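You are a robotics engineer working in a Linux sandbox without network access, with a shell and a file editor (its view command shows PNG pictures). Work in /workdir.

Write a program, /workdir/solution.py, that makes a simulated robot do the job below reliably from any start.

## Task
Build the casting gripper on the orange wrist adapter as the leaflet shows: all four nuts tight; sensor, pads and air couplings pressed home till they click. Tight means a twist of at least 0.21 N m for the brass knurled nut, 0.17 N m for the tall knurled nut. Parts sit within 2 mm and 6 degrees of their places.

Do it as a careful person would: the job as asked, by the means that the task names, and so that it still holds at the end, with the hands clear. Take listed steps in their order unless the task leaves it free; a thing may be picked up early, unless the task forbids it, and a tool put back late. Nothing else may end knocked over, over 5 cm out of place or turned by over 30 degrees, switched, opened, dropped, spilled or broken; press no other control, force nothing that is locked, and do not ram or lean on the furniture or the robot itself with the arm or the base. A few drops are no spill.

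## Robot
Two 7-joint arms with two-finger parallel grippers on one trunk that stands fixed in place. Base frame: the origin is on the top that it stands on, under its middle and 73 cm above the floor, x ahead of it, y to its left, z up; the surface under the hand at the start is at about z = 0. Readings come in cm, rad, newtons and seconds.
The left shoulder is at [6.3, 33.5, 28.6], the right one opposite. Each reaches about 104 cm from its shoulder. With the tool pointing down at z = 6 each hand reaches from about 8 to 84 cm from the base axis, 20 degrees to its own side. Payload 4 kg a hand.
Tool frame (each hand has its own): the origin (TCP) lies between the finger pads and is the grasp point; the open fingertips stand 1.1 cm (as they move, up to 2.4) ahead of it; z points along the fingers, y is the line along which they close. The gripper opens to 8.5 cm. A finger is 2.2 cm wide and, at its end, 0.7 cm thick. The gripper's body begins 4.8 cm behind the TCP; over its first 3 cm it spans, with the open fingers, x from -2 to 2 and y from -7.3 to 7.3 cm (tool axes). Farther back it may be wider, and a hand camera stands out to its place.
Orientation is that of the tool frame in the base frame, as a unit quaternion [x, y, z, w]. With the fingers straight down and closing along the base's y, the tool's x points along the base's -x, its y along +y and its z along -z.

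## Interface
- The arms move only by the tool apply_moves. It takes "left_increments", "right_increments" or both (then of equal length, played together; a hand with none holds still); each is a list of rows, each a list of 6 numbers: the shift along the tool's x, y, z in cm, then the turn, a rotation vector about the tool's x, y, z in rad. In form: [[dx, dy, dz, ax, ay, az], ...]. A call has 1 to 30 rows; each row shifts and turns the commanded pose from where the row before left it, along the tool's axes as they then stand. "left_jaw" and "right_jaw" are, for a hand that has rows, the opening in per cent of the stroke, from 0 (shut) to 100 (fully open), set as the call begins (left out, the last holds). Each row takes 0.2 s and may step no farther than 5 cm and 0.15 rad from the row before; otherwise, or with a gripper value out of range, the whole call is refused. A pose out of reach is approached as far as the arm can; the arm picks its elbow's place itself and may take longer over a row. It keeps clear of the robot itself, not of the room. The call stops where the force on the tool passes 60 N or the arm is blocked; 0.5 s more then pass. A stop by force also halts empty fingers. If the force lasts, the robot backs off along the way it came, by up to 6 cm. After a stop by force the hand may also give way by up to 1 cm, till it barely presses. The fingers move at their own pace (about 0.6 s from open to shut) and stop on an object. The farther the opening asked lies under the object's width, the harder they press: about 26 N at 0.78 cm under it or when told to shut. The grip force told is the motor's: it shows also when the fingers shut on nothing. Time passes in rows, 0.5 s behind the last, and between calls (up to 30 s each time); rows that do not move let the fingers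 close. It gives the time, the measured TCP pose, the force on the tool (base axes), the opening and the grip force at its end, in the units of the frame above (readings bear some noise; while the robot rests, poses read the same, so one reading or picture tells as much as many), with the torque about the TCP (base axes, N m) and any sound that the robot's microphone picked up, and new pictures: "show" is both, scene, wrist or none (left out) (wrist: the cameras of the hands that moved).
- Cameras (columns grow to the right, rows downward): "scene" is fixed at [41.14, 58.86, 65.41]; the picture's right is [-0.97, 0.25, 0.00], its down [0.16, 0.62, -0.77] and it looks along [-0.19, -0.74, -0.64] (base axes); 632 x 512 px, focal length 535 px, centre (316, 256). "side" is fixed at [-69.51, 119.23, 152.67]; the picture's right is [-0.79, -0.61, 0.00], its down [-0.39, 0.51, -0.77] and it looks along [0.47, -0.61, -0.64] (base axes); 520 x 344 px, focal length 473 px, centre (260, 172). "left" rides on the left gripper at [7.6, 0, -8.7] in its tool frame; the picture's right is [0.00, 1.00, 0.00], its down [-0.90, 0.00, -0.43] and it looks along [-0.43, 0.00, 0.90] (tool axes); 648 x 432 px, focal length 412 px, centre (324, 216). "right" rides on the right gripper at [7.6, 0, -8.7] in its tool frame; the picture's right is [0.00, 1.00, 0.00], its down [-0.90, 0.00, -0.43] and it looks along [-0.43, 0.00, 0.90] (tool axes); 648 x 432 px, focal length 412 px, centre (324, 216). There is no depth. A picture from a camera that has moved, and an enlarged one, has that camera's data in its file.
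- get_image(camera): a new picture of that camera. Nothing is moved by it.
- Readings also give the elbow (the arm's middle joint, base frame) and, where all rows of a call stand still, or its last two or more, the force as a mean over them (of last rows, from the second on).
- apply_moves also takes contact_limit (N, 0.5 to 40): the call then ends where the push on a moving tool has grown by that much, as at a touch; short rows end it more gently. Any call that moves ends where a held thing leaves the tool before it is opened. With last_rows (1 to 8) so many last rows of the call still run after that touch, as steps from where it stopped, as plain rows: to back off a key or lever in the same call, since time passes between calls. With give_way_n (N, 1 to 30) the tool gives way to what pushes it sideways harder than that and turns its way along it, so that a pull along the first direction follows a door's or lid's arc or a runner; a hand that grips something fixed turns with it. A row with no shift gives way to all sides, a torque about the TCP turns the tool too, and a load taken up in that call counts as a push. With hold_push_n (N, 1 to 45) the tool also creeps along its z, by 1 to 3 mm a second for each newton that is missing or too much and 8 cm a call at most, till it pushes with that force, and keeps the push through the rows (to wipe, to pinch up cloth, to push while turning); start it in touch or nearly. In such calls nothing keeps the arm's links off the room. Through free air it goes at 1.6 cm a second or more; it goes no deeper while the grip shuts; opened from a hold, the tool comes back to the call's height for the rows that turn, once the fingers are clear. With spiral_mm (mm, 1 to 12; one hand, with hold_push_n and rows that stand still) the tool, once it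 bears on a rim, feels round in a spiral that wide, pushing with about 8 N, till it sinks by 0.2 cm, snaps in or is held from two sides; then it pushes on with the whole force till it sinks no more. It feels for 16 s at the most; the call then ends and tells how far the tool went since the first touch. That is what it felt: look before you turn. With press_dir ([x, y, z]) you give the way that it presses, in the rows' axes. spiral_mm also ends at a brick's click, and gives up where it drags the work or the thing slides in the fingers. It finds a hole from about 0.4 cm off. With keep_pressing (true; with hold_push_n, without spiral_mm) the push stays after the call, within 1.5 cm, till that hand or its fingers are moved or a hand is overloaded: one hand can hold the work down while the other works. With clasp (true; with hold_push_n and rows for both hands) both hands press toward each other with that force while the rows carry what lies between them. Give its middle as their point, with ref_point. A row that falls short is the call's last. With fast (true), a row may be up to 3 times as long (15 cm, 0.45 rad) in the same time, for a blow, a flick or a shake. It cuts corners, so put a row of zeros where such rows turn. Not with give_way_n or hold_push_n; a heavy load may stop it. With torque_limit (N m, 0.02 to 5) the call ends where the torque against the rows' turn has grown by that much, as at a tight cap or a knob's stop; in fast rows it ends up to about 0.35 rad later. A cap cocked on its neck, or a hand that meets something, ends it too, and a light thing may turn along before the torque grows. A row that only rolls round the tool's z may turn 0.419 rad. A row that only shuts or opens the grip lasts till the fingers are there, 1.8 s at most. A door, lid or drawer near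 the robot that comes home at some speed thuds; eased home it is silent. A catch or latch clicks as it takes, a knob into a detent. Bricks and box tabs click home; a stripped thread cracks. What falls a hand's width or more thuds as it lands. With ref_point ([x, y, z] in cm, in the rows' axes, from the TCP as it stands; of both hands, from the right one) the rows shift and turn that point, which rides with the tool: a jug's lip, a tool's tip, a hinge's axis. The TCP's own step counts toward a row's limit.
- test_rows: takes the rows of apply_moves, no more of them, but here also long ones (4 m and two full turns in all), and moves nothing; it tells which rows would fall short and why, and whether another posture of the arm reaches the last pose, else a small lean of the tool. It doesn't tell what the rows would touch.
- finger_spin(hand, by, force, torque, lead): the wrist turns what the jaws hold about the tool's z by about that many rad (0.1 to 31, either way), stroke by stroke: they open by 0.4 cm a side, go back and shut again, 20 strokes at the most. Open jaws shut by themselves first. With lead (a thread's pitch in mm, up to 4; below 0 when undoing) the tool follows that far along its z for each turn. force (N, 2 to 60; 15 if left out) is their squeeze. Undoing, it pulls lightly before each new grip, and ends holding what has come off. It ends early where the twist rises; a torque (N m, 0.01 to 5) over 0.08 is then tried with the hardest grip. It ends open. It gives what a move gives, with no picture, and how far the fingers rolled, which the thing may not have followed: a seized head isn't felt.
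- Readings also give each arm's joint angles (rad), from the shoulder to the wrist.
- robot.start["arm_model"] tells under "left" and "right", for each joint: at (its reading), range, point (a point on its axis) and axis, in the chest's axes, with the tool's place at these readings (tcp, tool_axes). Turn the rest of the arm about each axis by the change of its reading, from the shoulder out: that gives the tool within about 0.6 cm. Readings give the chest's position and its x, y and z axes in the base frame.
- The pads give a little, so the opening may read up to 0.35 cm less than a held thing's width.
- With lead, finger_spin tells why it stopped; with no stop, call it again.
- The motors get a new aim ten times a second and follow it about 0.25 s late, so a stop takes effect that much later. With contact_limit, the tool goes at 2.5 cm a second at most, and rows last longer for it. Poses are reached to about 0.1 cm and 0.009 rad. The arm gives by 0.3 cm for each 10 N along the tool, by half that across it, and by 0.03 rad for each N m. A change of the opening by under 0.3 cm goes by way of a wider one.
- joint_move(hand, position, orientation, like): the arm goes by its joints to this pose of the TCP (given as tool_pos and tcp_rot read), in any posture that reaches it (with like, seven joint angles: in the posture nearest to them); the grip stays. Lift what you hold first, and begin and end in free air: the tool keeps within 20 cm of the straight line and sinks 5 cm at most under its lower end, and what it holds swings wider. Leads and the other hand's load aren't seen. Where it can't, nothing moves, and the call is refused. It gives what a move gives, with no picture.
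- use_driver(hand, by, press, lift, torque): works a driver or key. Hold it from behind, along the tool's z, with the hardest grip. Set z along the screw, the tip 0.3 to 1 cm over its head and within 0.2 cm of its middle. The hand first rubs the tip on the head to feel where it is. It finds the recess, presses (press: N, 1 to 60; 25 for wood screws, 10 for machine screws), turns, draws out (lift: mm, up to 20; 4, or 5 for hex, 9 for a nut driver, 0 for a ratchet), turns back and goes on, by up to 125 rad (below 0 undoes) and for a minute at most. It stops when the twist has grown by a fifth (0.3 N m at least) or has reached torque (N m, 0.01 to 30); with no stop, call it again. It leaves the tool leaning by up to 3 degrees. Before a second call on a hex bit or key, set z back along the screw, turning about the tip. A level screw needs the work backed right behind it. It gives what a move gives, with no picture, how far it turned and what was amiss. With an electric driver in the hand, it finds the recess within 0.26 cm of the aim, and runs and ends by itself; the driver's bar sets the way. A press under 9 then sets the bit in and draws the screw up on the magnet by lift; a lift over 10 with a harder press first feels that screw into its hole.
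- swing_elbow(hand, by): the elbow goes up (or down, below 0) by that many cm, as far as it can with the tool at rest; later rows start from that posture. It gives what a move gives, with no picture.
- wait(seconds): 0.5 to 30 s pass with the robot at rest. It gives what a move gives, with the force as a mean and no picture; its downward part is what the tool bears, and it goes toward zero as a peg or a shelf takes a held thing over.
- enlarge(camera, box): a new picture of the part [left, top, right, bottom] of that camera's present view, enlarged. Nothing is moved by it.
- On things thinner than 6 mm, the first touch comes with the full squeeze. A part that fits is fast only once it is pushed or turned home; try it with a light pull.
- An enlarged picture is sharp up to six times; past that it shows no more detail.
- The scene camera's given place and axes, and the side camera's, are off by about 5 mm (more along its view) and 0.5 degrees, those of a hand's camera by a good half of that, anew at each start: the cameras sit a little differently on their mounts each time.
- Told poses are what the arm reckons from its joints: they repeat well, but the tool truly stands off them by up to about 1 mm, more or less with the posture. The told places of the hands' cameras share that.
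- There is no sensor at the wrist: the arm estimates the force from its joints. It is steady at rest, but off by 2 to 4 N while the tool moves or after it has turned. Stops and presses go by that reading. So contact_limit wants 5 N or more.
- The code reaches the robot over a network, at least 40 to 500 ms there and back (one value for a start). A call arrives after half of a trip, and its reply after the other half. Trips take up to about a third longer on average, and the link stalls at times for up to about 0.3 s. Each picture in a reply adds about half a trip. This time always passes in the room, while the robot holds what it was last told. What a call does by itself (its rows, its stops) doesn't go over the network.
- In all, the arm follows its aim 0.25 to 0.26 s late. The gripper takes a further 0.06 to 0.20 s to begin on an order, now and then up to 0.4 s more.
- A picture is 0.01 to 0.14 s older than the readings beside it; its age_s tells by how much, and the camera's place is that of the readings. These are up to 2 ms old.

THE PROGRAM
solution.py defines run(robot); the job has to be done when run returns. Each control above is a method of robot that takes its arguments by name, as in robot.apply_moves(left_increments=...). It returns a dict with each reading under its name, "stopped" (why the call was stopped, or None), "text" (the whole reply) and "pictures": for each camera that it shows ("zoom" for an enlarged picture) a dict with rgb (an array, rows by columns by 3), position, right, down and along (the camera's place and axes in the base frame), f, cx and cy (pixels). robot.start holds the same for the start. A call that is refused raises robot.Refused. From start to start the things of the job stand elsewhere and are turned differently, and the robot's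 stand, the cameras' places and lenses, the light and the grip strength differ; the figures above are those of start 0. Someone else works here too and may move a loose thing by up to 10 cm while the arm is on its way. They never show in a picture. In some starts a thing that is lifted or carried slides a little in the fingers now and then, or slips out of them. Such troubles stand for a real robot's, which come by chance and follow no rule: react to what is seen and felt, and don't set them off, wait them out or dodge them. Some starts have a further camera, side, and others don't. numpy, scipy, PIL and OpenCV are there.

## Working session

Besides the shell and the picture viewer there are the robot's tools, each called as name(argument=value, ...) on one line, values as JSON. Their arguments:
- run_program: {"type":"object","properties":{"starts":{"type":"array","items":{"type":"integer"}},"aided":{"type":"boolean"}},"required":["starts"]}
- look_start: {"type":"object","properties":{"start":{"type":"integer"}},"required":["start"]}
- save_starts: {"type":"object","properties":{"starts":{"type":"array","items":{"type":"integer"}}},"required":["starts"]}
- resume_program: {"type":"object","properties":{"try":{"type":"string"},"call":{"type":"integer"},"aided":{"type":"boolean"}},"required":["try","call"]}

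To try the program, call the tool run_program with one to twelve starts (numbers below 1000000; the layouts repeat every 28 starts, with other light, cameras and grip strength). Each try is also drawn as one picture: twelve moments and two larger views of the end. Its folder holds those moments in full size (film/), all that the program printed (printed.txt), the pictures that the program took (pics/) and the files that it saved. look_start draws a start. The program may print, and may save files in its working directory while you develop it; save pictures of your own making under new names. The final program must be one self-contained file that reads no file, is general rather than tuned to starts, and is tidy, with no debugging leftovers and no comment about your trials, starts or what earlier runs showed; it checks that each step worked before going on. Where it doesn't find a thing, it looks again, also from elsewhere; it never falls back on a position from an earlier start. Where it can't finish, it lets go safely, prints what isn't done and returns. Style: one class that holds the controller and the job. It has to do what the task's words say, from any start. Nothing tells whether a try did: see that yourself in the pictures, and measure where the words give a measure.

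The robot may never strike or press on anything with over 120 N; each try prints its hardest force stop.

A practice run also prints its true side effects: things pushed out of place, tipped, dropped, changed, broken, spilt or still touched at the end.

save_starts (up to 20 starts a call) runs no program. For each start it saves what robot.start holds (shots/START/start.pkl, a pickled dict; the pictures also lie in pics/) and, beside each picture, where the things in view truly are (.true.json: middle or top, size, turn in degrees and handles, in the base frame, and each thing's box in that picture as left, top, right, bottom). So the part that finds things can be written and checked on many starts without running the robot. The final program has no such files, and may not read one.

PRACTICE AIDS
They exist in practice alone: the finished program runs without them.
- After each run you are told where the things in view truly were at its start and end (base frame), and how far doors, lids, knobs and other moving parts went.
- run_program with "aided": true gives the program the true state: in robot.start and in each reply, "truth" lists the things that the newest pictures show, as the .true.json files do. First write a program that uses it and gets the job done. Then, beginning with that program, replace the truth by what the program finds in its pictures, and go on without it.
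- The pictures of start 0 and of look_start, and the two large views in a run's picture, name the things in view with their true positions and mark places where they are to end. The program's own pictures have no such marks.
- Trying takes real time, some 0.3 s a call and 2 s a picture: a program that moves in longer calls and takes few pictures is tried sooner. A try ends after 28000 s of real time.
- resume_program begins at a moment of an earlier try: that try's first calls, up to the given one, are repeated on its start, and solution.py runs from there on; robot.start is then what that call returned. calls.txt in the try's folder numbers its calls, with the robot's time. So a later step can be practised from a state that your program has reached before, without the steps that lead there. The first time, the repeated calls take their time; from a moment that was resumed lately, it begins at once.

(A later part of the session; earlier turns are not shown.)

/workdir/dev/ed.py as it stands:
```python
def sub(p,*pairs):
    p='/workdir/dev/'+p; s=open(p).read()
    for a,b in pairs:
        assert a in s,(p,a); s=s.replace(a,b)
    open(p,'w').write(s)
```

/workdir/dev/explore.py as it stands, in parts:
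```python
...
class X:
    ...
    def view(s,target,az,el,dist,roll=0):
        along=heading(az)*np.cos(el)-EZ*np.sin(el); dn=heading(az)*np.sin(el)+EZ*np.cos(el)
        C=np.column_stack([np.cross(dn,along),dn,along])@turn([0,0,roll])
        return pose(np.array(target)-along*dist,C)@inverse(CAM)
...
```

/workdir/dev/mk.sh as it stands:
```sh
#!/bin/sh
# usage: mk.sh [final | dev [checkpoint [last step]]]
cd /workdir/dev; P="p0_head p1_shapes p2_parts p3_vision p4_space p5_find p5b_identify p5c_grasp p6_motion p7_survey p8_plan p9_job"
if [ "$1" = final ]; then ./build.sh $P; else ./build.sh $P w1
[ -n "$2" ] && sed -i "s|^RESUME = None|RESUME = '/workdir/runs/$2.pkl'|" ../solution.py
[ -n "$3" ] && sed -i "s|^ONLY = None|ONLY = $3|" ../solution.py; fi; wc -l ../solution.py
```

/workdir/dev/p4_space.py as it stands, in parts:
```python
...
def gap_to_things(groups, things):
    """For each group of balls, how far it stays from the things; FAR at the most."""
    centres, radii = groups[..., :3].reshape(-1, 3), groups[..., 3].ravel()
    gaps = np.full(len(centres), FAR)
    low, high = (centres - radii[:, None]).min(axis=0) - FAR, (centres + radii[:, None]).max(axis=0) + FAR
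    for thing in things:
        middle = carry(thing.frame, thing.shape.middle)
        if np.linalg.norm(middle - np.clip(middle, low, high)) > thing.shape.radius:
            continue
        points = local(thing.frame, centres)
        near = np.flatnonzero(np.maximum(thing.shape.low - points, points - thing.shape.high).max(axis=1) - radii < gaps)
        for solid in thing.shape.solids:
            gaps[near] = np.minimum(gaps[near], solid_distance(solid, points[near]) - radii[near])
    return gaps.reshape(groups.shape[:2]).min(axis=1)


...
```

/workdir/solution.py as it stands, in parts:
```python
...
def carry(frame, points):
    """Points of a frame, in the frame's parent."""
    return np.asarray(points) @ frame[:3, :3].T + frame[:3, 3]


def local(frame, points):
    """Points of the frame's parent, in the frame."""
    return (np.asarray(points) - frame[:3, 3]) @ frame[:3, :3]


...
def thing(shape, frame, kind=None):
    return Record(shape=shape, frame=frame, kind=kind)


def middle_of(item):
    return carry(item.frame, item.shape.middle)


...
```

```bash
cd /workdir/dev; cat p5_find.py p5b_identify.py
```

```text
# ---------------------------------------------------------------- finding things

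HUES = {"red": (10, 42), "orange": (42, 66), "brass": (66, 105), "blue": (-140, -90)}


def colour_mask(view, colour, least=0.3):
    tones = view.tones - np.median(view.tones[::4, ::4], axis=(0, 1))
    hue = np.degrees(np.arctan2(tones[..., 2], tones[..., 1]))
    return (hue > HUES[colour][0]) & (hue < HUES[colour][1]) & (np.hypot(tones[..., 1], tones[..., 2]) > least)


def orange_place(views):
    """The place on the table that most looks like the orange plate, or None."""
    grid = np.dstack(np.meshgrid(np.arange(10.0, 55), np.arange(-100.0, 100), [1.0], indexing="ij"))
    votes = sum(sample(colour_mask(view, "orange").astype(np.float32), project(view, grid)[0]) for view in views)
    votes = cv2.blur(np.minimum(votes, 2) ** 2, (17, 17))
    return grid.reshape(-1, 3)[votes.argmax()] if votes.max() > 0.1 else None


def blob_pixels(view, colour, least_area):
    _, _, stats, centres = cv2.connectedComponentsWithStats(colour_mask(view, colour).astype(np.uint8))
    return centres[1:][stats[1:, cv2.CC_STAT_AREA] >= least_area]


def find_adapter(view):
    """The adapter's pose, from its red and blue ports and its edges, or None."""
    best = (0.3, None)
    reds, blues = (on_level(view, blob_pixels(view, colour, 40), BAR) for colour in ("red", "blue"))
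    for red, blue in itertools.product(reds, blues):
        if abs(np.linalg.norm(blue - red) - 2 * PORT[1]) < 0.8:
            frame = pose((red + blue) / 2, axes_from(EZ, np.cross(blue - red, EZ))) @ pose((-PORT[0], 0, -BAR))
            frame = fit(ADAPTER, frame, [view], (0.8, 0.6, 0.4, 0.3, 0.2, 0.15), (1, 1, 0.5, 1e-3, 1e-3, 0.2))
            best = max(best, (np.divide(*agreement(ADAPTER, frame, [view], 0.2)), frame), key=lambda pair: pair[0])
    return best[1]


STATIONS = (-42, -28, -14, 0, 14, 28, 42)
CELL = 0.25
PLAN = np.dstack(np.meshgrid(np.arange(-34, 26, CELL), np.arange(-56, 56, CELL), [0.0], indexing="ij"))


def is_floor(solid):
    return solid.colour == "board" or solid is ADAPTER.solids[0]


def unexplained(view, things, on_top=False):
    """A mask of what the view shows beside the robot and the things. What a part may lie on hides only its edges."""
    mask = np.ones(view.rgb.shape[:2], np.uint8)
    for item in [*view.screens, *things]:
        bearing = [is_floor(solid) or (on_top and solid.colour in ("orange", "blue", "metal", "black")) for solid in item.shape.solids]
        for solid in itertools.compress(item.shape.solids, np.logical_not(bearing)):
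            pixels, depth = project(view, np.maximum(carry(item.frame, solid.rim), [-np.inf, -np.inf, 0]))
            if np.sum(depth > 1.5) > 2:
                cv2.fillConvexPoly(mask, cv2.convexHull(pixels[depth > 1.5].round().astype(np.int32)), 0)
        if any(bearing):
            drawn = drawn_edges(view, item.shape, item.frame)
            run = drawn.normals[:, ::-1] * [1, -1] * (0.6 * drawn.lengths * view.f / drawn.depth)[:, None]
            cv2.polylines(mask, list(np.stack([drawn.pixels - run, drawn.pixels + run], 1).round().astype(np.int32)), False, 0)
    pixels, depth = project(view, view.robot[:, :3])
    for pixel, radius in zip(pixels[depth > 8], (view.robot[:, 3] * view.f * np.linalg.norm(view.robot[:, :3] - view.camera[:3, 3], axis=1) / depth ** 2)[depth > 8]):
        cv2.circle(mask, pixel.round().astype(int).tolist(), int(radius), 0, -1)
    grow = int(2 + 0.15 * view.f / view.camera[2, 3])
    return cv2.erode(mask, cv2.getStructuringElement(cv2.MORPH_ELLIPSE, (2 * grow + 1,) * 2)).astype(np.float32)


def from_above(views, masks, images, points, blur):
    """What the images show at the points of a plan, averaged over the views where the masks allow."""
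    pixels = [project(view, points)[0] for view in views]
    total = sum(sample(image * mask, p) for image, mask, p in zip(images, masks, pixels))
    count = sum(sample(mask, p) for mask, p in zip(masks, pixels))
    return cv2.GaussianBlur(total, (0, 0), blur / CELL) / (cv2.GaussianBlur(count, (0, 0), blur / CELL) + 0.3)


def best_rectangle(plan, points, allowed, size, yaws):
    """The pose of the rectangle that stands out most from what lies around it in a plan."""
    reach = np.arange(-int(np.hypot(*size) / 2 / CELL) - 8, int(np.hypot(*size) / 2 / CELL) + 9) * CELL
    around, best = np.dstack(np.meshgrid(reach, reach, [0.0], indexing="ij")), (0, None)
    for yaw in yaws:
        gap = (np.abs(around @ turn(yaw * EZ))[..., :2] - np.divide(size, 2)).max(axis=2)
        kernel = -np.sign(gap) * (np.abs(gap) < 1.5)
        scores = cv2.filter2D(plan, -1, (kernel / (kernel > 0).sum()).astype(np.float32)) * allowed
        best = max(best, (scores.max(), pose(points.reshape(-1, 3)[scores.argmax()] * [1, 1, 0], turn(yaw * EZ))), key=lambda pair: pair[0])
    return best[1]


def paleness(view):
    tone = view.tones[..., 0]
    return np.clip(tone - np.percentile(tone[::4, ::4], 45), 0, 0.4)


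def business(view):
    layer = view.layers[0]
    return layer.power / (layer.power + 6 * layer.faint ** 2)


LEVEL = (1, 1, 1e-3, 1e-4, 1e-4, 0.2)


def find_furniture(views, adapter):
    """The two parts boards and the leaflet."""
    masks, images = [unexplained(view, [adapter]) for view in views], [paleness(view) for view in views]
    ground = carry(adapter.frame, PLAN)
    plan = from_above(views, masks, images, ground + 1.5 * EZ, 0.3)
    boards = []
    for side in (-1, 1):
        frame = best_rectangle(plan, ground, (PLAN[..., 0] < 6) & (np.abs(PLAN[..., 1] - 27 * side) < 13), (24, 15), np.arange(0, np.pi, 0.07))
        boards.append(thing(BOARD, fit(BOARD, frame, views, (0.9, 0.6, 0.4, 0.25, 0.15), LEVEL, [adapter]), "board"))
    plan = from_above(views, masks, images, ground, 0.3)
    frame = best_rectangle(plan, ground, (PLAN[..., 0] > 11) & (np.abs(PLAN[..., 1]) < 28), (5, 42), np.arange(-0.4, 0.4, 0.03))
    frame = fit(LEAFLET_FACE, frame @ pose((-2.5, 0, 0), LEAFLET_LEAN), views, (0.9, 0.6, 0.4, 0.25, 0.15), LEVEL, [adapter])
    return boards + [thing(LEAFLET, frame, "leaflet")]


def ground_level(points, things):
    """The height of what lies under each point: the table, a board, or the top of something that stands upright."""
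    level = np.zeros(np.shape(points)[:-1])
    for item in things:
        own = local(item.frame, points)
        if is_level(item) and item.frame[2, 2] > 0 and np.linalg.norm((own - item.shape.middle)[..., :2], axis=-1).min() < item.shape.radius:
            for solid in item.shape.solids:
                over = solid_gap(solid, own * [1, 1, 0] + (solid.high[2] - 0.2) * EZ) < -0.15
                over &= is_floor(solid) | (own[..., 2] > solid.high[2] - 0.5)
                level = np.maximum(level, over * (item.frame[2, 3] + solid.high[2]))
    return level


def peaks(plan, points, least):
    tops = (plan >= cv2.dilate(plan, np.ones((13, 13)))) & (plan > least)
    order = np.argsort(-plan[tops])
    return list(zip(plan[tops][order], points[tops][order]))


def plan_of(views, things, adapter, on_top, images, blur):
    """A plan of what the images show just above the ground beside the things, or on top of them; and the plan's points."""
    ground = carry(adapter.frame, PLAN)
    level = ground_level(ground + 20 * on_top * EZ, things)
    points = ground + (level + 1.3)[..., None] * EZ
    plan = from_above(views, [unexplained(view, things, on_top) for view in views], images, points, blur)
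    return plan * ((level > 3) & (shape_gap(HALO, PLAN) < 0) if on_top else ground[..., 0] > -2), points


def blue_spot(views, things, adapter, on_top):
    """The middle of the longest blue thing that isn't among the things, or None."""
    images = [colour_mask(view, "blue", 0.2).astype(np.float32) for view in views]
    frame = best_rectangle(*plan_of(views, things, adapter, on_top, images, 0.4), True, (5, 26), np.arange(0, np.pi, 0.07))
    return None if frame is None else frame[:3, 3] + (3 + BAR * on_top) * EZ


def busy_spots(views, things, adapter):
    """Places where the views show something that the things don't account for, the clearest first."""
    return peaks(*plan_of(views, things, adapter, False, [business(view) for view in views], 1.0), 0.12)


SURE = 3.5
TILTS = {"ring": (0, 30, 90), "brass nut": (0, 25, 53, 90, 180), "sensor": (0, 25, 87, 180), "tall nut": (0, 25, 80, 180),
         "pad": (0, 30, 90, 128, 180), "blue coupling": (0, 25, 87, 180), "red coupling": (0, 25, 87, 180)}
LEANS = {"finger": [(0, 0), (0, -10), (0, 10), (0, -22), (0, 22), *itertools.product((-18, 18), (-16, 0, 16)),
                    (90, 0), (-90, 0), (0, -90), (0, -70), (0, -115), (180, 38)],
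         "body": [(0, 0), (0, 3), (0, 9), (0, 18), *itertools.product((90, 122), (0, -5, 5, -14, 14))]}
COLOURS = {"ring": "brass", "brass nut": "brass", "sensor": "yellow", "tall nut": "black", "pad": "white", "finger": "metal",
           "body": "blue", "blue coupling": "blue", "red coupling": "red"}


def attitudes(kind):
    """The ways that a part can stand, lie or lean, as axes: rolled about its length, pitched, and turned any way."""
    leans, lengthwise = LEANS.get(kind) or [(0, tilt) for tilt in TILTS[kind]], turn((kind == "body") * np.pi / 2 * EZ)
    for roll, pitch in np.radians(leans):
        count = 24 if kind == "finger" else 120 if kind == "body" else 1 + int(23 * np.sin(pitch))
        for yaw in np.arange(count) * 2 * np.pi / count:
            yield turn(yaw * EZ) @ turn(pitch * EY) @ turn(roll * EX) @ lengthwise


def has_colour(view, colour):
    if colour in ("brass", "yellow", "red", "blue"):
        return colour_mask(view, "brass" if colour == "yellow" else colour, 0.22)
    tones = view.tones - np.median(view.tones[::4, ::4], axis=(0, 1))
    grey = np.hypot(tones[..., 1], tones[..., 2]) < 0.22
    dark = view.tones[..., 0] < np.log(25 + 48)
    return grey & (dark if colour == "black" else ~dark if colour == "white" else True)


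def colour_share(view, part, things):
    """How much of the part's main colour shows where it should."""
    mask = np.zeros(view.rgb.shape[:2], np.uint8)
    for solid in sorted(part.shape.solids, key=lambda s: s.colour != COLOURS[part.kind]):
        hull = cv2.convexHull(project(view, carry(part.frame, solid.rim))[0].round().astype(np.int32))
        cv2.fillConvexPoly(mask, hull, int(solid.colour == COLOURS[part.kind]))
    pixels = np.argwhere(mask)[:, ::-1]
    pixels = pixels[::len(pixels) // 150 + 1]
    if not len(pixels):
        return 0.5
    points = on_level(view, pixels, carry(part.frame, part.shape.middle)[2])
    shown = ~np.any([hidden(t.shape, local(t.frame, points), local(t.frame, view.camera[:3, 3])) for t in view.screens + things], axis=0)
    return (has_colour(view, COLOURS[part.kind])[pixels[shown, 1], pixels[shown, 0]].sum() + 2) / (shown.sum() + 4)


WAYS = doubled(np.array([heading(a)[:2] for a in np.arange(8) * np.pi / 8]))


def ridge_windows(layer, free, reach):
    """For each direction and pixel, how clearly edges of that direction show within reach around the pixel."""
    maps, free = [], cv2.resize(free, layer.power.shape[::-1])
    faint = min(layer.faint, faintness(layer.power[free >= free.max()]))
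    for way in WAYS:
        power = np.sqrt(layer.power) * np.maximum(unit(layer.edges) @ way, 0)
        ridge = np.maximum(power - 1.15 * cv2.GaussianBlur(power, (0, 0), 1.6), 0) ** 2
        clear = cv2.blur(cv2.dilate(ridge / (ridge + 0.5 * faint ** 2), np.ones((3, 3))), (3, 3))
        maps.append(np.pad(clear * free + 0.25 * (1 - free), reach, constant_values=0.22))
    return np.lib.stride_tricks.sliding_window_view(np.array(maps, np.float32), (2 * reach + 1,) * 2, axis=(1, 2))


def may_hang(kind, axes):
    """How deep a part can hang by its collar, in a hole of a board or on its edge."""
    return float(axes[2, 2] > 0.98 and (kind == "sensor" or "coupling" in kind))


def resting(view, pixel, kind, axes, things, on_top):
    """A part in this attitude, with its middle seen at the pixel, at each height where something could bear it."""
    shape = SHAPES[kind]
    points, last = (shape.points - shape.middle) @ axes.T, -np.inf
    for level in (0, PLATE, BOARD.high[2], *np.arange(3.2, 11, 1.0) * on_top):
        middle = on_level(view, pixel, level - points[:, 2].min())
        heights = middle[2] + points[:, 2] - ground_level(middle + points * [0.8, 0.8, 1], things)
        if -0.7 < heights.min() < 0.9 and middle[2] - heights.min() > last + 0.4:
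            last = middle[2] - heights.min()
            yield thing(shape, pose(on_level(view, pixel, last) - axes @ shape.middle, axes), kind)
    middle = on_level(view, pixel, BOARD.high[2] - may_hang(kind, axes) - points[:, 2].min())
    if may_hang(kind, axes) and np.any(np.abs(ground_level(middle + 2 * points, things) - BOARD.high[2]) < 0.1):
        yield thing(shape, pose(middle - axes @ shape.middle, axes), kind)


def guesses(view, spot, kinds, things, radius, on_top):
    """For each kind whose colour shows near the spot, a few poses in which its edges meet those of the view."""
    (pixel, depth), free = project(view, spot), unexplained(view, things, on_top)
    layer = layer_for(view, view.f / depth / 9)
    reach = int(radius * view.f / depth / layer.scale)
    windows = ridge_windows(layer, free, reach)[..., ::2, ::2]
    near = free * (np.linalg.norm(np.dstack(np.indices(free.shape)[::-1]) - pixel, axis=2) < reach * layer.scale)
    for kind in kinds:
        if np.sum(near * has_colour(view, COLOURS[kind])) * (depth / view.f) ** 2 < 0.25:
            continue
        shape, found = SHAPES[kind], []
        for axes in attitudes(kind):
            drawn = drawn_edges(view, shape, pose(spot - axes @ shape.middle, axes))
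            some = slice(None, None, len(drawn.points) // 90 + 1)
            x, y = (drawn.pixels[some] / layer.scale).astype(int).T
            way = np.argmax(doubled(drawn.normals[some]) @ WAYS.T, axis=1)
            scores = np.tensordot(drawn.lengths[some], windows[way, y, x] - 0.25, 1) * some.step
            shift = np.array(np.unravel_index(scores.argmax(), scores.shape))[::-1] * 2 - reach
            found.append((scores.max(), pixel + shift * layer.scale, axes))
        found.sort(key=lambda guess: -guess[0])
        for _, at, axes in found[:4 + len(found) // 120] + [guess for guess in found if guess[2][2, 2] > 0.99999][:1]:
            yield from (part for part in resting(view, at, kind, axes, things, on_top) if colour_share(view, part, []) > 0.3)


def gap_below(part, things):
    points = carry(part.frame, part.shape.points)
    return np.min(points[:, 2] - ground_level(points, things))


def leans_on_nothing(part, things):
    """Whether a part that is nearly upright touches none of the things above its foot."""
    points = placed([part.frame], part_balls(part.shape))[0]
    return abs(part.frame[2, 2]) > 0.85 and gap_to_things(points[None, points[:, 2] > points[:, 2].min() + 0.5], things)[0] > 0.45


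def nearby(part, things, gap=4.0):
    return [t for t in things if gap_to_place(middle_of(part), [t], part.shape.radius) < gap]


def variants(part, things):
    """The part as it is, and set level on the ground if it leans a little, or free to lean if it is level."""
    yield part
    axes, middle = part.frame[:3, :3], middle_of(part)
    if is_level(part):
        yield thing(part.shape, moved(part.frame, np.array([0, 0, 0, 0.01, 0, 0]), middle), part.kind)
    elif abs(axes[2, 2]) > 0.87:
        axes = axes_from(np.sign(axes[2, 2]) * EZ, axes[:, 0])
        level = thing(part.shape, pose(middle - axes @ part.shape.middle, axes), part.kind)
        yield thing(part.shape, shifted(level.frame, -gap_below(level, things) * EZ), part.kind)


def judged(part, close, far, things):
    """The part fitted to close and far views, with a score for how well they bear it out.

    A level part stays level; one that leans is brought down on the ground, if that is near.
    """
    screens, level = nearby(part, things), is_level(part)
    part = thing(part.shape, fit(part.shape, part.frame, close + far, (min(part.shape.radius / 5 + 0.1, 0.8), 0.5, 0.4, 0.3, 0.3, 0.2, 0.2, 0.12, 0.12),
                                 LEVEL if level else (0.6, 0.6, 0.6, 0.3, 0.3, 0.3), screens), part.kind)
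    gap, hangs = gap_below(part, things), may_hang(part.kind, part.frame)
    if not level and not hangs and 0.1 < abs(gap) < 0.6:
        ray = middle_of(part) - close[-1].camera[:3, 3]
        part.frame = fit(part.shape, shifted(part.frame, -gap * ray / ray[2]), close + far, (0.2, 0.12), (0.3, 0.3, 1e-3, 0.02, 0.02, 0.02), screens)
        gap = gap_below(part, things)
    evidence = sum(np.dot(agreement(part.shape, part.frame, views, 0.12, screens), (1, -0.3)) / max(len(views), 1) for views in (close, far))
    colour = np.mean([colour_share(view, part, screens) for view in close])
    part.score = (evidence + level * (1 + 0.1 * abs(evidence)) - 20 * max(0, 0.7 - colour)
                  - 5 * max(0, gap - 0.3 - 0.3 * hangs, -gap - 0.3 - hangs) - 2 * (not level and leans_on_nothing(part, screens)))
    part.views = close
    return part


def alike(a, b, within=0.7):
    axis = angle(a.frame[:3, 2], b.frame[:3, 2])
    return (a.kind == b.kind and np.linalg.norm(middle_of(a) - middle_of(b)) < within
            and (min(axis, np.pi - axis) if a.kind == "ring" else axis) < 0.45)


def showing(views, place, things, count):
    """The views that show a place best."""
    clear = [v for v in views if in_picture(v, project(v, place)[0], 15) and not any(
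        hidden(t.shape, local(t.frame, place[None]), local(t.frame, v.camera[:3, 3]))[0] for t in v.screens + things)]
    return sorted(clear, key=lambda v: project(v, place)[1] / v.f)[:count]


def ranked(parts, close, far, things):
    """The distinct ones among guessed parts, fitted and scored, the likeliest first."""
    parts = sorted((judged(part, close, far, things) for part in parts), key=lambda part: -part.score)
    return [part for k, part in enumerate(parts)
            if not any(alike(part, better, 0.35) and is_level(part) == is_level(better) for better in parts[:k])][:5]


def held_pose(shape, before, view):
    """The pose of a part between the fingers, which may have slid or swung since, and how much of it the view bears out.

    A view hardly tells a shift along its line of sight, so the least change that explains it is taken.
    """
    axes, pivot = view.tool[:3, :3], carry(view.tool, 1.5 * EZ)
    expected = agreement(shape, before, [view])[1]

    def shown(frame):
        found, length = agreement(shape, frame, [view], 0.12)
        return found / max(length, 0.8 * expected)

    def merit(frame):
        across, _, along = np.abs((carry(frame @ inverse(before), pivot) - pivot) @ axes)
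        return shown(frame) - 0.3 * min(across, 0.4) - 0.15 * min(along, 0.4) - 0.3 * min(apart(frame, before)[1], 0.2)

    best = fit(shape, before, [view], (0.25, 0.2, 0.12, 0.08, 0.06), (0.08, 0.06, 0.01, 0.03, 0.04, 0.03), axes=axes)
    swings = np.arange(-1, 1.01, min(0.25, 0.85 / shape.radius))
    for starts, play in (([(0, 0.6, 0), *((0, 0, tilt) for tilt in swings[np.abs(swings) < 0.4])], 0.01),
                         (itertools.product((-0.5, 0, 0.5), (-0.5, 0.4, 1.2), np.arange(-2, 3) * 0.3), 0.15)):
        slid = [fit(shape, moved(before, np.r_[axes @ (x, 0, z), tilt * axes[:, 1]], pivot), [view],
                    (0.5, 0.4, 0.3, 0.2, 0.12, 0.08, 0.06), (play, 0.06, 0.4, 0.03, 0.2, 0.03), axes=axes) for x, z, tilt in starts]
        best = max([best] + slid, key=merit)
        if shown(best) > 0.45:
            break
    return best, shown(best)
```

```bash
cd /workdir/dev; python3 - <<'E'
from ed import sub
sub('p4_space.py',
("""    for thing in things:
        middle = carry(thing.frame, thing.shape.middle)
        if np.linalg.norm(middle - np.clip(middle, low, high)) > thing.shape.radius:
            continue
        points = local(thing.frame, centres)
        near = np.flatnonzero(np.maximum(thing.shape.low - points, points - thing.shape.high).max(axis=1) - radii < gaps)
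        for solid in thing.shape.solids:
""","""    for item in things:
        middle = middle_of(item)
        if np.linalg.norm(middle - np.clip(middle, low, high)) > item.shape.radius:
            continue
        points = local(item.frame, centres)
        near = np.flatnonzero(np.maximum(item.shape.low - points, points - item.shape.high).max(axis=1) - radii < gaps)
        for solid in item.shape.solids:
"""))
sub('p5_find.py',
("""    for pixel, radius in zip(pixels[depth > 8], (view.robot[:, 3] * view.f * np.linalg.norm(view.robot[:, :3] - view.camera[:3, 3], axis=1) / depth ** 2)[depth > 8]):
""","""    radii = view.robot[:, 3] * view.f * np.linalg.norm(view.robot[:, :3] - view.camera[:3, 3], axis=1) / depth ** 2
    for pixel, radius in zip(pixels[depth > 8], radii[depth > 8]):
"""))
E
sleep 150; cat /tmp/dry.txt; ./mk.sh final; cd ..; python3 -m pyflakes solution.py 2>&1 | head; awk 'length>140' solution.py | wc -l; python3 - <<'E'
import ast,re
s=open('/workdir/solution.py').read(); t=ast.parse(s)
names=[n.name for n in ast.walk(t) if isinstance(n,ast.FunctionDef)]+[x.id for n in t.body if isinstance(n,ast.Assign) for tg in n.targets for x in ast.walk(tg) if isinstance(x,ast.Name)]
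print([n for n in names if len(re.findall(r'\b'+n+r'\b',s))<2])
E
```

```text
(0, 811, 315, 16, 'The gripper is built.\n', 'J', 2, 'S', 7, 'minq6 0.29')
(1, 771, 294, 12, 'The gripper is built.\n', 'J', 2, 'S', 6, 'minq6 0.28')
(2, 687, 264, 11, 'The gripper is built.\n', 'J', 2, 'S', 5, 'minq6 0.31')
(3, 762, 298, 20, 'The gripper is built.\n', 'J', 2, 'S', 5, 'minq6 -0.09')
(4, 848, 330, 23, 'no reach left put_down [ 38. -34.  11.] from [ 0.9  0.9 -0.1  1.3 -0.6  0.5 -2. ] now [ 0.9  0.9 -0.1  1.3 -0.6  0.5 -2. ] want [ 1.4  1.   0.   1.5  1.6  0.7 -2.3] gap [1.4]\nno reach left put_down [ 38. -34.  11.] from [ 0.9  0.9 -0.1  1.3 -0.6  0.5 -2. ] now [ 0.9  0.9 -0.1  1.3 -0.6  0.5 -2. ] want [ 1.4  1.   0.   1.5  1.6  0.7 -2.3] gap [1.4]\nposture left travel [ 40. -32.  11.] [ 0.9  0.9 -0.1  1.3 -0.6  0.5 -2. ]\nThe gripper is built.\n', 'J', 3, 'S', 5, 'minq6 0.30')
(5, 737, 286, 14, 'The gripper is built.\n', 'J', 2, 'S', 4, 'minq6 0.28')
(6, 752, 298, 14, 'The gripper is built.\n', 'J', 2, 'S', 1, 'minq6 0.27')
(7, 785, 306, 14, 'The gripper is built.\n', 'J', 2, 'S', 6, 'minq6 0.27')
(8, 778, 307, 16, 'The gripper is built.\n', 'J', 2, 'S', 5, 'minq6 0.30')
(9, 810, 312, 17, 'The gripper is built.\n', 'J', 2, 'S', 5, 'minq6 0.26')
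(10, 762, 306, 17, 'The gripper is built.\n', 'J', 2, 'S', 5, 'minq6 0.30')
(11, 675, 257, 9, 'The gripper is built.\n', 'J', 2, 'S', 5, 'minq6 0.31')
(12, 741, 286, 13, 'The gripper is built.\n', 'J', 2, 'S', 3, 'minq6 0.19')
(13, 766, 296, 13, 'The gripper is built.\n', 'J', 2, 'S', 5, 'minq6 0.17')
(14, 874, 354, 18, 'The gripper is built.\n', 'J', 2, 'S', 9, 'minq6 0.31')
(15, 892, 353, 19, 'no reach left put_down [ 16. -15.  11.] from [ 1.4  1.   0.1  1.  -0.3  0.5  0.3] now [ 1.4  1.   0.1  1.  -0.3  0.5  0.3] want [ 1.   0.7  0.   1.8 -0.8  0.9  2.2] gap [3.7]\nno reach left put_down [ 16. -15.  11.] from [ 1.4  1.   0.1  1.  -0.3  0.5  0.3] now [ 1.4  1.   0.1  1.  -0.3  0.5  0.3] want [ 1.   0.7  0.   1.8 -0.8  0.9  2.2] gap [3.7]\n... 8\nno reach right insert [ 36. -52.  15.] from [ 0.7  0.4 -0.3  2.3 -0.1  0.8 -0.4] now [ 0.7  0.4 -0.3  2.3 -0.1  0.8 -0.4] want [-0.1  0.3  0.   2.3  0.9  0.7  1. ] gap [5.]\nposture right travel [ 10. -18.  11.] [ 0.7  0.4 -0.3  2.3 -0.1  0.8 -0.4]\nThe gripper is built.\n', 'J', 4, 'S', 10, 'minq6 0.18')
(16, 814, 313, 14, 'The gripper is built.\n', 'J', 2, 'S', 4, 'minq6 0.30')
(17, 748, 290, 14, 'The gripper is built.\n', 'J', 2, 'S', 3, 'minq6 0.32')
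(18, 769, 297, 10, 'The gripper is built.\n', 'J', 2, 'S', 4, 'minq6 0.27')
(19, 829, 329, 15, 'The gripper is built.\n', 'J', 2, 'S', 6, 'minq6 0.17')
(20, 799, 311, 13, 'The gripper is built.\n', 'J', 2, 'S', 4, 'minq6 0.30')
(21, 742, 277, 12, 'The gripper is built.\n', 'J', 2, 'S', 8, 'minq6 0.40')
(22, 746, 286, 13, 'The gripper is built.\n', 'J', 2, 'S', 5, 'minq6 0.06')
(23, 728, 284, 13, 'no reach left put_down [ 18. -15.  10.] from [ 1.3  1.1  0.1  1.  -0.4  0.6  0.5] now [ 1.3  1.1  0.1  1.  -0.4  0.6  0.5] want [ 1.   0.7  0.   1.7 -0.8  0.9  2.2] gap [3.5]\nno reach left put_down [ 18. -15.  10.] from [ 1.3  1.1  0.1  1.  -0.4  0.6  0.5] now [ 1.3  1.1  0.1  1.  -0.4  0.6  0.5] want [ 1.   0.7  0.   1.7 -0.8  0.9  2.2] gap [3.5]\n... 8\nno reach right insert [ 36. -52.  15.] from [ 0.6  0.5 -0.4  2.3 -0.   0.9 -0.4] now [ 0.6  0.5 -0.4  2.3 -0.   0.9 -0.4] want [-0.2  0.3  0.   2.2  0.9  0.7  1. ] gap [5.]\nposture right travel [ 13. -18.  11.] [ 0.6  0.5 -0.4  2.3 -0.   0.9 -0.4]\nThe gripper is built.\n', 'J', 4, 'S', 5, 'minq6 0.29')
2285 ../solution.py
python3.13: No module named pyflakes
8
['__init__']
```

```bash
sleep 40; tail -4 /tmp/dry.txt | cut -c1-900; cd /workdir; awk 'length>140 {print NR": "length}' solution.py; python3 -c "import solution"
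```

```text
(20, 799, 311, 13, 'The gripper is built.\n', 'J', 2, 'S', 4, 'minq6 0.30')
(21, 742, 277, 12, 'The gripper is built.\n', 'J', 2, 'S', 8, 'minq6 0.40')
(22, 746, 286, 13, 'The gripper is built.\n', 'J', 2, 'S', 5, 'minq6 0.06')
(23, 728, 284, 13, 'no reach left put_down [ 18. -15.  10.] from [ 1.3  1.1  0.1  1.  -0.4  0.6  0.5] now [ 1.3  1.1  0.1  1.  -0.4  0.6  0.5] want [ 1.   0.7  0.   1.7 -0.8  0.9  2.2] gap [3.5]\nno reach left put_down [ 18. -15.  10.] from [ 1.3  1.1  0.1  1.  -0.4  0.6  0.5] now [ 1.3  1.1  0.1  1.  -0.4  0.6  0.5] want [ 1.   0.7  0.   1.7 -0.8  0.9  2.2] gap [3.5]\n... 8\nno reach right insert [ 36. -52.  15.] from [ 0.6  0.5 -0.4  2.3 -0.   0.9 -0.4] now [ 0.6  0.5 -0.4  2.3 -0.   0.9 -0.4] want [-0.2  0.3  0.   2.2  0.9  0.7  1. ] gap [5.]\nposture right travel [ 13. -18.  11.] [ 0.6  0.5 -0.4  2.3 -0.   0.9 -0.4]\nThe gripper is built.\n', 'J', 4, 'S', 5, 'minq6 0.29')
852: 143
865: 141
1035: 152
1040: 149
1042: 141
1116: 143
1610: 144
2118: 143
```

```bash
sleep 60; tail -4 /tmp/dry.txt | cut -c1-1200; pgrep -f t_dry | wc -l
```

```text
(24, 3209, 1821, 131, 'Setback: the tall nut is nowhere to be seen.\nSetback: the tall nut is nowhere to be seen.\n... 8\nSetback: the tall nut is nowhere to be seen.\nGiving up: the setbacks do not end.\nNot fitted: tall nut, pad, pad, blue coupling, red coupling.\n', 'J', 2, 'S', 63, 'minq6 0.31')
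(25, 850, 342, 22, 'no reach left put_down [ 40. -35.  10.] from [ 0.1  0.6  0.4  1.8 -0.1  1.   0.8] now [ 0.1  0.6  0.4  1.8 -0.1  1.   0.8] want [ 1.4  1.   0.   1.4  1.8  0.7 -2.4] gap [1.2]\nno reach left put_down [ 40. -35.  10.] from [ 0.1  0.6  0.4  1.8 -0.1  1.   0.8] now [ 0.1  0.6  0.4  1.8 -0.1  1.   0.8] want [ 1.4  1.   0.   1.4  1.8  0.7 -2.4] gap [1.2]\nposture left travel [45. 44. 10.] [ 0.1  0.6  0.4  1.8 -0.1  1.   0.8]\nThe gripper is built.\n', 'J', 3, 'S', 4, 'minq6 0.20')
(26, 721, 272, 11, 'The gripper is built.\n', 'J', 2, 'S', 5, 'minq6 0.28')
(27, 755, 292, 14, 'The gripper is built.\n', 'J', 2, 'S', 5, 'minq6 0.18')
0
```

run_program(starts=[206,199,221,201,197,198,200,219], aided=false)

```text
start 206: the program ran to its end; ended at 1548 s after 540 calls; force stops 0; side effects: none; picture: runs/024_start206/film.png
truly, at the start (base frame, cm): centring ring middle [14.4, 27.0, 0.6], turned -20.0 degrees; gripper body middle [17.9, -4.2, 3.2], turned -96.0 degrees; gripper finger middle [9.3, -14.0, 2.2], turned -26.0 degrees; gripper finger middle [26.1, -12.3, 2.9], turned 90.0 degrees; part sensor middle [42.7, 20.3, 1.4], turned 30.0 degrees; blue air coupling middle [46.0, 29.6, 1.7], turned 92.0 degrees; red air coupling middle [8.6, -2.6, 1.7], turned -29.0 degrees; brass knurled nut middle [37.9, -4.4, 1.8], turned -140.0 degrees; brass knurled nut middle [36.0, -16.4, 1.0], turned 154.0 degrees; tall knurled nut middle [27.6, -23.8, 3.4], turned -22.0 degrees; tall knurled nut middle [24.4, -40.1, 1.9], turned -173.0 degrees; nylon finger pad middle [28.5, 16.9, 2.6], turned 111.0 degrees; nylon finger pad middle [30.9, 22.4, 2.6], turned -138.0 degrees; leaflet middle [56.7, 4.2, 13.3], turned -92.0 degrees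; parts board middle [28.8, 22.5, 0.8], turned -90.0 degrees; knurled pump nut middle [32.3, 47.5, 2.8], turned 90.0 degrees
truly, at the end (base frame, cm): centring ring middle [30.8, -3.0, 5.2], turned 60.0 degrees; gripper body middle [30.8, -3.0, 8.4], turned -90.0 degrees; gripper finger middle [30.8, -7.6, 11.6], turned -89.0 degrees; gripper finger middle [30.8, 1.7, 11.6], turned 90.0 degrees; part sensor middle [30.8, -3.0, 9.0], turned 121.0 degrees; blue air coupling middle [25.2, 0.2, 5.9], turned 90.0 degrees; red air coupling middle [25.3, -6.3, 6.0], turned 29.0 degrees; brass knurled nut middle [30.8, 8.8, 6.9], turned -76.0 degrees; brass knurled nut middle [30.8, -14.8, 6.9], turned -145.0 degrees; tall knurled nut middle [30.8, -9.4, 12.2], turned -46.0 degrees; tall knurled nut middle [30.8, 3.4, 12.2], turned -15.0 degrees; nylon finger pad middle [30.8, -0.3, 13.9], turned 156.0 degrees; nylon finger pad middle [30.8, -5.6, 13.9], turned -95.0 degrees; parts board middle [27.5, -29.2, 0.8], turned -90.0 degrees; parts board middle [28.8, 22.5, 0.8], turned -90.0 degrees; knurled pump nut middle [32.3, 47.5, 2.8], turned 90.0 degrees
Setback: the body slipped out of the left hand.
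Setback: the body is no longer where it was.
Setback: the body is no longer where it was.
The gripper is built.

start 199: the program ran to its end; ended at 1188 s after 444 calls; force stops 0; side effects: none; picture: runs/024_start199/film.png
truly, at the start (base frame, cm): centring ring middle [29.4, -2.9, 0.6], turned -70.0 degrees; gripper body middle [18.8, -21.1, 3.2], turned 88.0 degrees; gripper finger middle [26.5, -21.5, 2.7], turned -61.0 degrees; gripper finger middle [25.7, -40.8, 3.7], turned 58.0 degrees; part sensor middle [23.3, -1.7, 1.4], turned 152.0 degrees; blue air coupling middle [54.5, 1.8, 1.7], turned -137.0 degrees; red air coupling middle [11.2, -12.9, 1.7], turned -133.0 degrees; brass knurled nut middle [36.7, -55.3, 1.0], turned -19.0 degrees; brass knurled nut middle [44.0, -31.2, 1.0], turned -52.0 degrees; tall knurled nut middle [40.2, -23.0, 2.7], turned 119.0 degrees; tall knurled nut middle [14.6, -42.8, 1.9], turned 78.0 degrees; nylon finger pad middle [29.7, -8.3, 1.1], turned -57.0 degrees; nylon finger pad middle [31.8, 17.0, 2.6], turned 136.0 degrees; parts board middle [33.8, -43.5, 0.8], turned -90.0 degrees; leaflet middle [58.6, -26.7, 13.3], turned -89.0 degrees; parts board middle [32.2, 11.6, 0.8], turned -100.0 degrees
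truly, at the end (base frame, cm): centring ring middle [35.9, -18.0, 5.2], turned -163.0 degrees; gripper body middle [35.9, -18.0, 8.4], turned 90.0 degrees; gripper finger middle [35.8, -13.4, 11.6], turned 90.0 degrees; gripper finger middle [35.8, -22.7, 11.6], turned -90.0 degrees; part sensor middle [35.9, -18.0, 9.0], turned -164.0 degrees; blue air coupling middle [30.2, -14.8, 5.9], turned 14.0 degrees; red air coupling middle [30.3, -21.2, 5.9], turned 116.0 degrees; brass knurled nut middle [35.8, -6.2, 6.9], turned 27.0 degrees; brass knurled nut middle [35.8, -29.8, 6.9], turned -22.0 degrees; tall knurled nut middle [35.9, -11.6, 12.2], turned -20.0 degrees; tall knurled nut middle [35.9, -24.4, 12.2], turned -154.0 degrees; nylon finger pad middle [35.9, -15.4, 13.9], turned -131.0 degrees; nylon finger pad middle [35.8, -20.7, 13.9], turned 17.0 degrees; parts board middle [32.2, 11.6, 0.8], turned -100.0 degrees; parts board middle [33.8, 38.0, 0.8], turned -90.0 degrees; parts board middle [33.8, -43.5, 0.8], turned -90.0 degrees
The gripper is built.

start 221: the program ran to its end; ended at 1287 s after 468 calls; force stops 0; side effects: none; picture: runs/024_start221/film.png
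truly, at the start (base frame, cm): centring ring middle [35.3, 41.1, 2.1], turned -6.0 degrees; gripper body middle [14.8, 6.7, 3.2], turned -95.0 degrees; gripper finger middle [34.1, -9.0, 3.7], turned -8.0 degrees; gripper finger middle [43.6, -23.7, 1.8], turned -89.0 degrees; part sensor middle [7.6, 23.4, 1.4], turned 112.0 degrees; blue air coupling middle [47.9, 29.5, 1.7], turned -111.0 degrees; red air coupling middle [38.5, 19.2, 1.7], turned -85.0 degrees; brass knurled nut middle [12.9, -14.7, 1.0], turned 16.0 degrees; brass knurled nut middle [39.9, -2.2, 1.0], turned -86.0 degrees; tall knurled nut middle [23.1, -4.5, 1.9], turned 113.0 degrees; tall knurled nut middle [39.0, -14.7, 3.4], turned 168.0 degrees; nylon finger pad middle [22.6, 43.0, 1.2], turned 20.0 degrees; nylon finger pad middle [35.6, 0.4, 1.9], turned 177.0 degrees; leaflet middle [55.3, -2.4, 13.3], turned -92.0 degrees; parts board middle [29.2, -16.4, 0.8], turned -88.0 degrees; parts board middle [27.4, 32.8, 0.8], turned -80.0 degrees
truly, at the end (base frame, cm): centring ring middle [30.8, 7.0, 5.2], turned -168.0 degrees; gripper body middle [30.9, 7.1, 8.4], turned -90.0 degrees; gripper finger middle [30.9, 2.4, 11.6], turned -89.0 degrees; gripper finger middle [30.8, 11.7, 11.6], turned 90.0 degrees; part sensor middle [30.9, 7.1, 9.0], turned -144.0 degrees; blue air coupling middle [25.2, 10.2, 5.9], turned -112.0 degrees; red air coupling middle [25.2, 3.8, 5.9], turned -85.0 degrees; brass knurled nut middle [30.8, -4.8, 6.9], turned 70.0 degrees; brass knurled nut middle [30.8, 18.8, 6.9], turned -142.0 degrees; tall knurled nut middle [30.9, 13.5, 12.2], turned 58.0 degrees; tall knurled nut middle [30.9, 0.7, 12.2], turned -150.0 degrees; nylon finger pad middle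 [30.8, 9.7, 13.9], turned 160.0 degrees; nylon finger pad middle [30.9, 4.4, 13.9], turned -3.0 degrees; parts board middle [27.4, 32.8, 0.8], turned -80.0 degrees; parts board middle [29.2, -16.4, 0.8], turned -88.0 degrees; knurled pump nut middle [26.3, 57.5, 2.8], turned 90.0 degrees
The gripper is built.

start 201: the program ran to its end; ended at 1171 s after 427 calls; force stops 0; side effects: none; picture: runs/024_start201/film.png
truly, at the start (base frame, cm): centring ring middle [16.6, -36.2, 0.6], turned -105.0 degrees; gripper body middle [12.3, -56.7, 3.2], turned 64.0 degrees; gripper finger middle [44.4, -84.4, 3.7], turned 15.0 degrees; gripper finger middle [17.0, -79.9, 2.2], turned 112.0 degrees; part sensor middle [21.5, -19.0, 1.4], turned -133.0 degrees; blue air coupling middle [27.1, -16.4, 1.7], turned 18.0 degrees; red air coupling middle [39.2, -17.3, 1.7], turned 60.0 degrees; brass knurled nut middle [39.7, -78.8, 2.5], turned -122.0 degrees; brass knurled nut middle [24.6, -85.6, 2.5], turned -83.0 degrees; tall knurled nut middle [21.1, -94.0, 1.1], turned -80.0 degrees; tall knurled nut middle [26.7, -64.2, 1.9], turned 131.0 degrees; nylon finger pad middle [42.4, -50.6, 1.9], turned 78.0 degrees; nylon finger pad middle [43.1, -42.5, 1.1], turned 161.0 degrees; pump liner middle [43.8, 2.0, 2.4], turned 90.0 degrees; pump rotor middle [43.8, -6.0, 3.7], turned 90.0 degrees; knurled pump nut middle [37.3, -7.5, 2.8], turned 90.0 degrees
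truly, at the end (base frame, cm): centring ring middle [35.8, -58.0, 5.2], turned 105.0 degrees; gripper body middle [35.9, -58.0, 8.4], turned -90.0 degrees; gripper finger middle [35.9, -53.4, 11.6], turned 90.0 degrees; gripper finger middle [35.9, -62.7, 11.6], turned -90.0 degrees; part sensor middle [35.9, -58.0, 9.0], turned -43.0 degrees; blue air coupling middle [30.3, -54.8, 5.9], turned -177.0 degrees; red air coupling middle [30.3, -61.2, 5.9], turned -91.0 degrees; brass knurled nut middle [35.8, -69.8, 6.9], turned -46.0 degrees; brass knurled nut middle [35.8, -46.2, 6.9], turned -20.0 degrees; tall knurled nut middle [35.9, -51.6, 12.2], turned 147.0 degrees; tall knurled nut middle [35.9, -64.4, 12.2], turned -44.0 degrees; nylon finger pad middle [35.9, -60.7, 13.9], turned -71.0 degrees; nylon finger pad middle [35.9, -55.4, 13.9], turned 161.0 degrees; valve piston middle [23.8, 3.5, 3.6], turned 90.0 degrees
The gripper is built.

start 197: the program ran to its end; ended at 1282 s after 500 calls; force stops 0; side effects: none; picture: runs/024_start197/film.png
truly, at the start (base frame, cm): centring ring middle [23.2, 2.0, 2.1], turned -171.0 degrees; gripper body middle [22.8, -28.0, 3.2], turned -90.0 degrees; gripper finger middle [50.3, -56.9, 2.2], turned 89.0 degrees; gripper finger middle [19.9, -58.4, 3.2], turned -18.0 degrees; part sensor middle [14.7, -18.5, 1.4], turned -78.0 degrees; blue air coupling middle [47.5, -20.0, 1.7], turned 77.0 degrees; red air coupling middle [34.5, 6.0, 2.1], turned 151.0 degrees; brass knurled nut middle [35.2, -63.3, 1.0], turned -168.0 degrees; brass knurled nut middle [26.5, -65.9, 1.0], turned -3.0 degrees; tall knurled nut middle [27.7, -39.5, 1.0], turned -35.0 degrees; tall knurled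 nut middle [37.1, -43.8, 1.9], turned 15.0 degrees; nylon finger pad middle [15.4, -5.6, 1.1], turned -167.0 degrees; nylon finger pad middle [50.9, -3.9, 1.1], turned -95.0 degrees; parts board middle [33.8, -53.5, 0.8], turned -90.0 degrees; leaflet middle [62.0, -22.2, 13.3], turned -93.0 degrees; parts board middle [32.4, -1.9, 0.8], turned -106.0 degrees
truly, at the end (base frame, cm): centring ring middle [35.8, -28.0, 5.2], turned -167.0 degrees; gripper body middle [35.8, -28.0, 8.4], turned -90.0 degrees; gripper finger middle [35.8, -23.4, 11.6], turned 90.0 degrees; gripper finger middle [35.8, -32.7, 11.6], turned -90.0 degrees; blue air coupling middle [30.2, -24.8, 5.9], turned -178.0 degrees; red air coupling middle [30.2, -31.2, 5.9], turned -101.0 degrees; brass knurled nut middle [35.8, -39.8, 6.9], turned -21.0 degrees; brass knurled nut middle [35.8, -16.2, 6.9], turned 118.0 degrees; tall knurled nut middle [35.8, -34.4, 12.2], turned -166.0 degrees; tall knurled nut middle [35.8, -21.6, 12.2], turned 159.0 degrees; nylon finger pad middle [35.8, -25.4, 13.9], turned -31.0 degrees; nylon finger pad middle [35.8, -30.7, 13.9], turned 133.0 degrees; pump flange middle [35.1, 31.0, 2.4], turned -90.0 degrees; knurled pump nut middle [37.3, 22.5, 2.8], turned 90.0 degrees; knurled pump nut middle [31.3, 22.5, 2.8], turned 90.0 degrees; pump rotor middle [43.8, 24.0, 3.7], turned 90.0 degrees
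Setback: the right hand did not get hold of the tall nut.
Setback: the red coupling is no longer where it was.
The gripper is built.

start 198: the program ran to its end; ended at 1000 s after 374 calls; force stops 0; side effects: none; picture: runs/024_start198/film.png
truly, at the start (base frame, cm): centring ring middle [43.4, -26.9, 2.1], turned 123.0 degrees; gripper body middle [11.5, -43.8, 3.2], turned 178.0 degrees; gripper finger middle [38.4, -80.4, 3.1], turned -15.0 degrees; gripper finger middle [26.8, -57.4, 2.5], turned -40.0 degrees; part sensor middle [18.8, -28.3, 1.4], turned -129.0 degrees; blue air coupling middle [44.4, -32.9, 1.7], turned -52.0 degrees; red air coupling middle [17.9, -60.8, 1.7], turned 20.0 degrees; brass knurled nut middle [19.0, -53.8, 1.0], turned 91.0 degrees; brass knurled nut middle [42.4, -61.1, 1.0], turned 82.0 degrees; tall knurled nut middle [12.9, -55.2, 1.9], turned -117.0 degrees; tall knurled nut middle [28.5, -72.9, 3.4], turned -147.0 degrees; nylon finger pad middle [26.0, -25.1, 2.6], turned 56.0 degrees; nylon finger pad middle [35.7, -32.2, 1.1], turned -9.0 degrees; pump rotor middle [43.8, 4.0, 3.7], turned 90.0 degrees; knurled pump nut middle [37.3, 2.5, 2.8], turned 90.0 degrees; pump liner middle [43.8, 12.0, 2.4], turned 90.0 degrees
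truly, at the end (base frame, cm): centring ring middle [35.8, -48.0, 5.2], turned 168.0 degrees; gripper body middle [35.8, -48.1, 8.4], turned -90.0 degrees; gripper finger middle [35.8, -52.7, 11.6], turned -90.0 degrees; gripper finger middle [35.8, -43.4, 11.6], turned 90.0 degrees; part sensor middle [35.8, -48.1, 9.1], turned -145.0 degrees; blue air coupling middle [30.2, -44.8, 5.9], turned 98.0 degrees; red air coupling middle [30.2, -51.2, 5.9], turned -86.0 degrees; brass knurled nut middle [35.8, -59.8, 6.9], turned 156.0 degrees; brass knurled nut middle [35.8, -36.2, 6.9], turned 145.0 degrees; tall knurled nut middle [35.8, -54.5, 12.2], turned -18.0 degrees; tall knurled nut middle [35.8, -41.7, 12.2], turned -143.0 degrees; nylon finger pad middle [35.8, -45.4, 13.9], turned 54.0 degrees; nylon finger pad middle [35.8, -50.7, 13.9], turned -13.0 degrees; pump flange middle [35.2, 11.0, 2.4], turned -90.0 degrees; parts board middle [24.3, -75.2, 0.8], turned -71.0 degrees; knurled valve cap middle [23.8, 3.0, 2.8], turned 90.0 degrees
Setback: the finger needs another grip.
The gripper is built.

start 200: the program ran to its end; ended at 1335 s after 487 calls; force stops 0; side effects: none; picture: runs/024_start200/film.png
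truly, at the start (base frame, cm): centring ring middle [20.9, 23.9, 0.6], turned 65.0 degrees; gripper body middle [17.8, 7.0, 3.2], turned -90.0 degrees; gripper finger middle [22.9, -31.8, 2.2], turned -90.0 degrees; gripper finger middle [42.7, -1.1, 1.2], turned 63.0 degrees; part sensor middle [30.5, 23.2, 1.4], turned 64.0 degrees; blue air coupling middle [6.7, 20.8, 1.7], turned -169.0 degrees; red air coupling middle [43.9, 45.7, 1.7], turned -130.0 degrees; brass knurled nut middle [7.9, 10.0, 1.0], turned -15.0 degrees; brass knurled nut middle [21.4, -12.4, 2.5], turned 60.0 degrees; tall knurled nut middle [12.0, -18.6, 1.9], turned -48.0 degrees; tall knurled nut middle [39.6, -7.1, 1.9], turned -64.0 degrees; nylon finger pad middle [13.6, 24.1, 1.1], turned -62.0 degrees; nylon finger pad middle [12.5, 8.6, 1.1], turned -13.0 degrees; leaflet middle [53.6, 3.0, 13.3], turned -90.0 degrees; parts board middle [26.9, 35.1, 0.8], turned -91.0 degrees; parts board middle [28.8, -18.5, 0.8], turned -90.0 degrees
truly, at the end (base frame, cm): centring ring middle [30.8, 7.0, 5.2], turned 68.0 degrees; gripper body middle [30.8, 7.0, 8.4], turned 90.0 degrees; gripper finger middle [30.8, 11.7, 11.6], turned 90.0 degrees; gripper finger middle [30.7, 2.4, 11.6], turned -90.0 degrees; part sensor middle [30.8, 7.0, 9.0], turned 63.0 degrees; blue air coupling middle [25.2, 10.2, 5.9], turned 102.0 degrees; red air coupling middle [25.2, 3.8, 5.9], turned -24.0 degrees; brass knurled nut middle [30.8, 18.8, 6.9], turned -87.0 degrees; brass knurled nut middle [30.8, -4.8, 6.9], turned -44.0 degrees; tall knurled nut middle [30.8, 0.6, 12.2], turned -131.0 degrees; tall knurled nut middle [30.8, 13.4, 12.2], turned -79.0 degrees; nylon finger pad middle [30.8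, 4.4, 13.9], turned 43.0 degrees; nylon finger pad middle [30.8, 9.7, 13.9], turned 62.0 degrees; parts board middle [26.9, 35.1, 0.8], turned -91.0 degrees; parts board middle [28.8, -18.5, 0.8], turned -90.0 degrees; knurled pump nut middle [26.3, 57.5, 2.8], turned 90.0 degrees
Setback: the right hand did not get hold of the ring.
Setback: the right arm was held up (stopped in row 25 (right hand): the arm was blocked; the commanded pose is now the measured one).
The gripper is built.

start 219: the program ran to its end; ended at 1186 s after 410 calls; force stops 0; side effects: none; picture: runs/024_start219/film.png
truly, at the start (base frame, cm): centring ring middle [41.5, -25.1, 2.1], turned -139.0 degrees; gripper body middle [23.2, -52.4, 3.2], turned -89.0 degrees; gripper finger middle [18.8, -70.2, 2.2], turned 151.0 degrees; gripper finger middle [30.4, -71.7, 3.7], turned -155.0 degrees; part sensor middle [30.5, -18.9, 1.9], turned -166.0 degrees; blue air coupling middle [53.4, -27.9, 1.7], turned -76.0 degrees; red air coupling middle [41.0, -38.6, 1.7], turned 80.0 degrees; brass knurled nut middle [25.0, -89.4, 1.0], turned 3.0 degrees; brass knurled nut middle [25.3, -77.1, 2.5], turned 69.0 degrees; tall knurled nut middle [46.3, -68.6, 1.0], turned 114.0 degrees; tall knurled nut middle [48.4, -81.1, 1.9], turned 65.0 degrees; nylon finger pad middle [18.0, -40.1, 1.1], turned -14.0 degrees; nylon finger pad middle [17.1, -53.5, 1.1], turned -128.0 degrees; pump rotor middle [43.8, -1.0, 3.7], turned 90.0 degrees; pump liner middle [43.8, 7.0, 2.4], turned 90.0 degrees; pump flange middle [35.2, 6.0, 2.4], turned -90.0 degrees
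truly, at the end (base frame, cm): centring ring middle [35.9, -53.0, 5.2], turned 75.0 degrees; gripper body middle [35.8, -53.0, 8.4], turned -90.0 degrees; gripper finger middle [35.8, -48.3, 11.6], turned 90.0 degrees; gripper finger middle [35.8, -57.6, 11.6], turned -90.0 degrees; part sensor middle [35.8, -53.0, 9.0], turned -166.0 degrees; blue air coupling middle [30.2, -49.8, 5.9], turned 59.0 degrees; red air coupling middle [30.2, -56.2, 5.9], turned 95.0 degrees; brass knurled nut middle [35.8, -64.8, 6.9], turned -173.0 degrees; brass knurled nut middle [35.8, -41.2, 6.9], turned 87.0 degrees; tall knurled nut middle [35.8, -59.4, 12.2], turned 91.0 degrees; tall knurled nut middle [35.8, -46.6, 12.2], turned 160.0 degrees; nylon finger pad middle [35.8, -50.3, 13.9], turned 122.0 degrees; nylon finger pad middle [35.8, -55.6, 13.9], turned 22.0 degrees; parts board middle [32.1, -26.9, 0.8], turned -85.0 degrees; valve piston middle [23.8, 8.5, 3.6], turned 90.0 degrees; valve spring middle [23.8, 3.5, 2.9], turned 90.0 degrees
Setback: the right arm was held up (it fell short).
The gripper is built.
```

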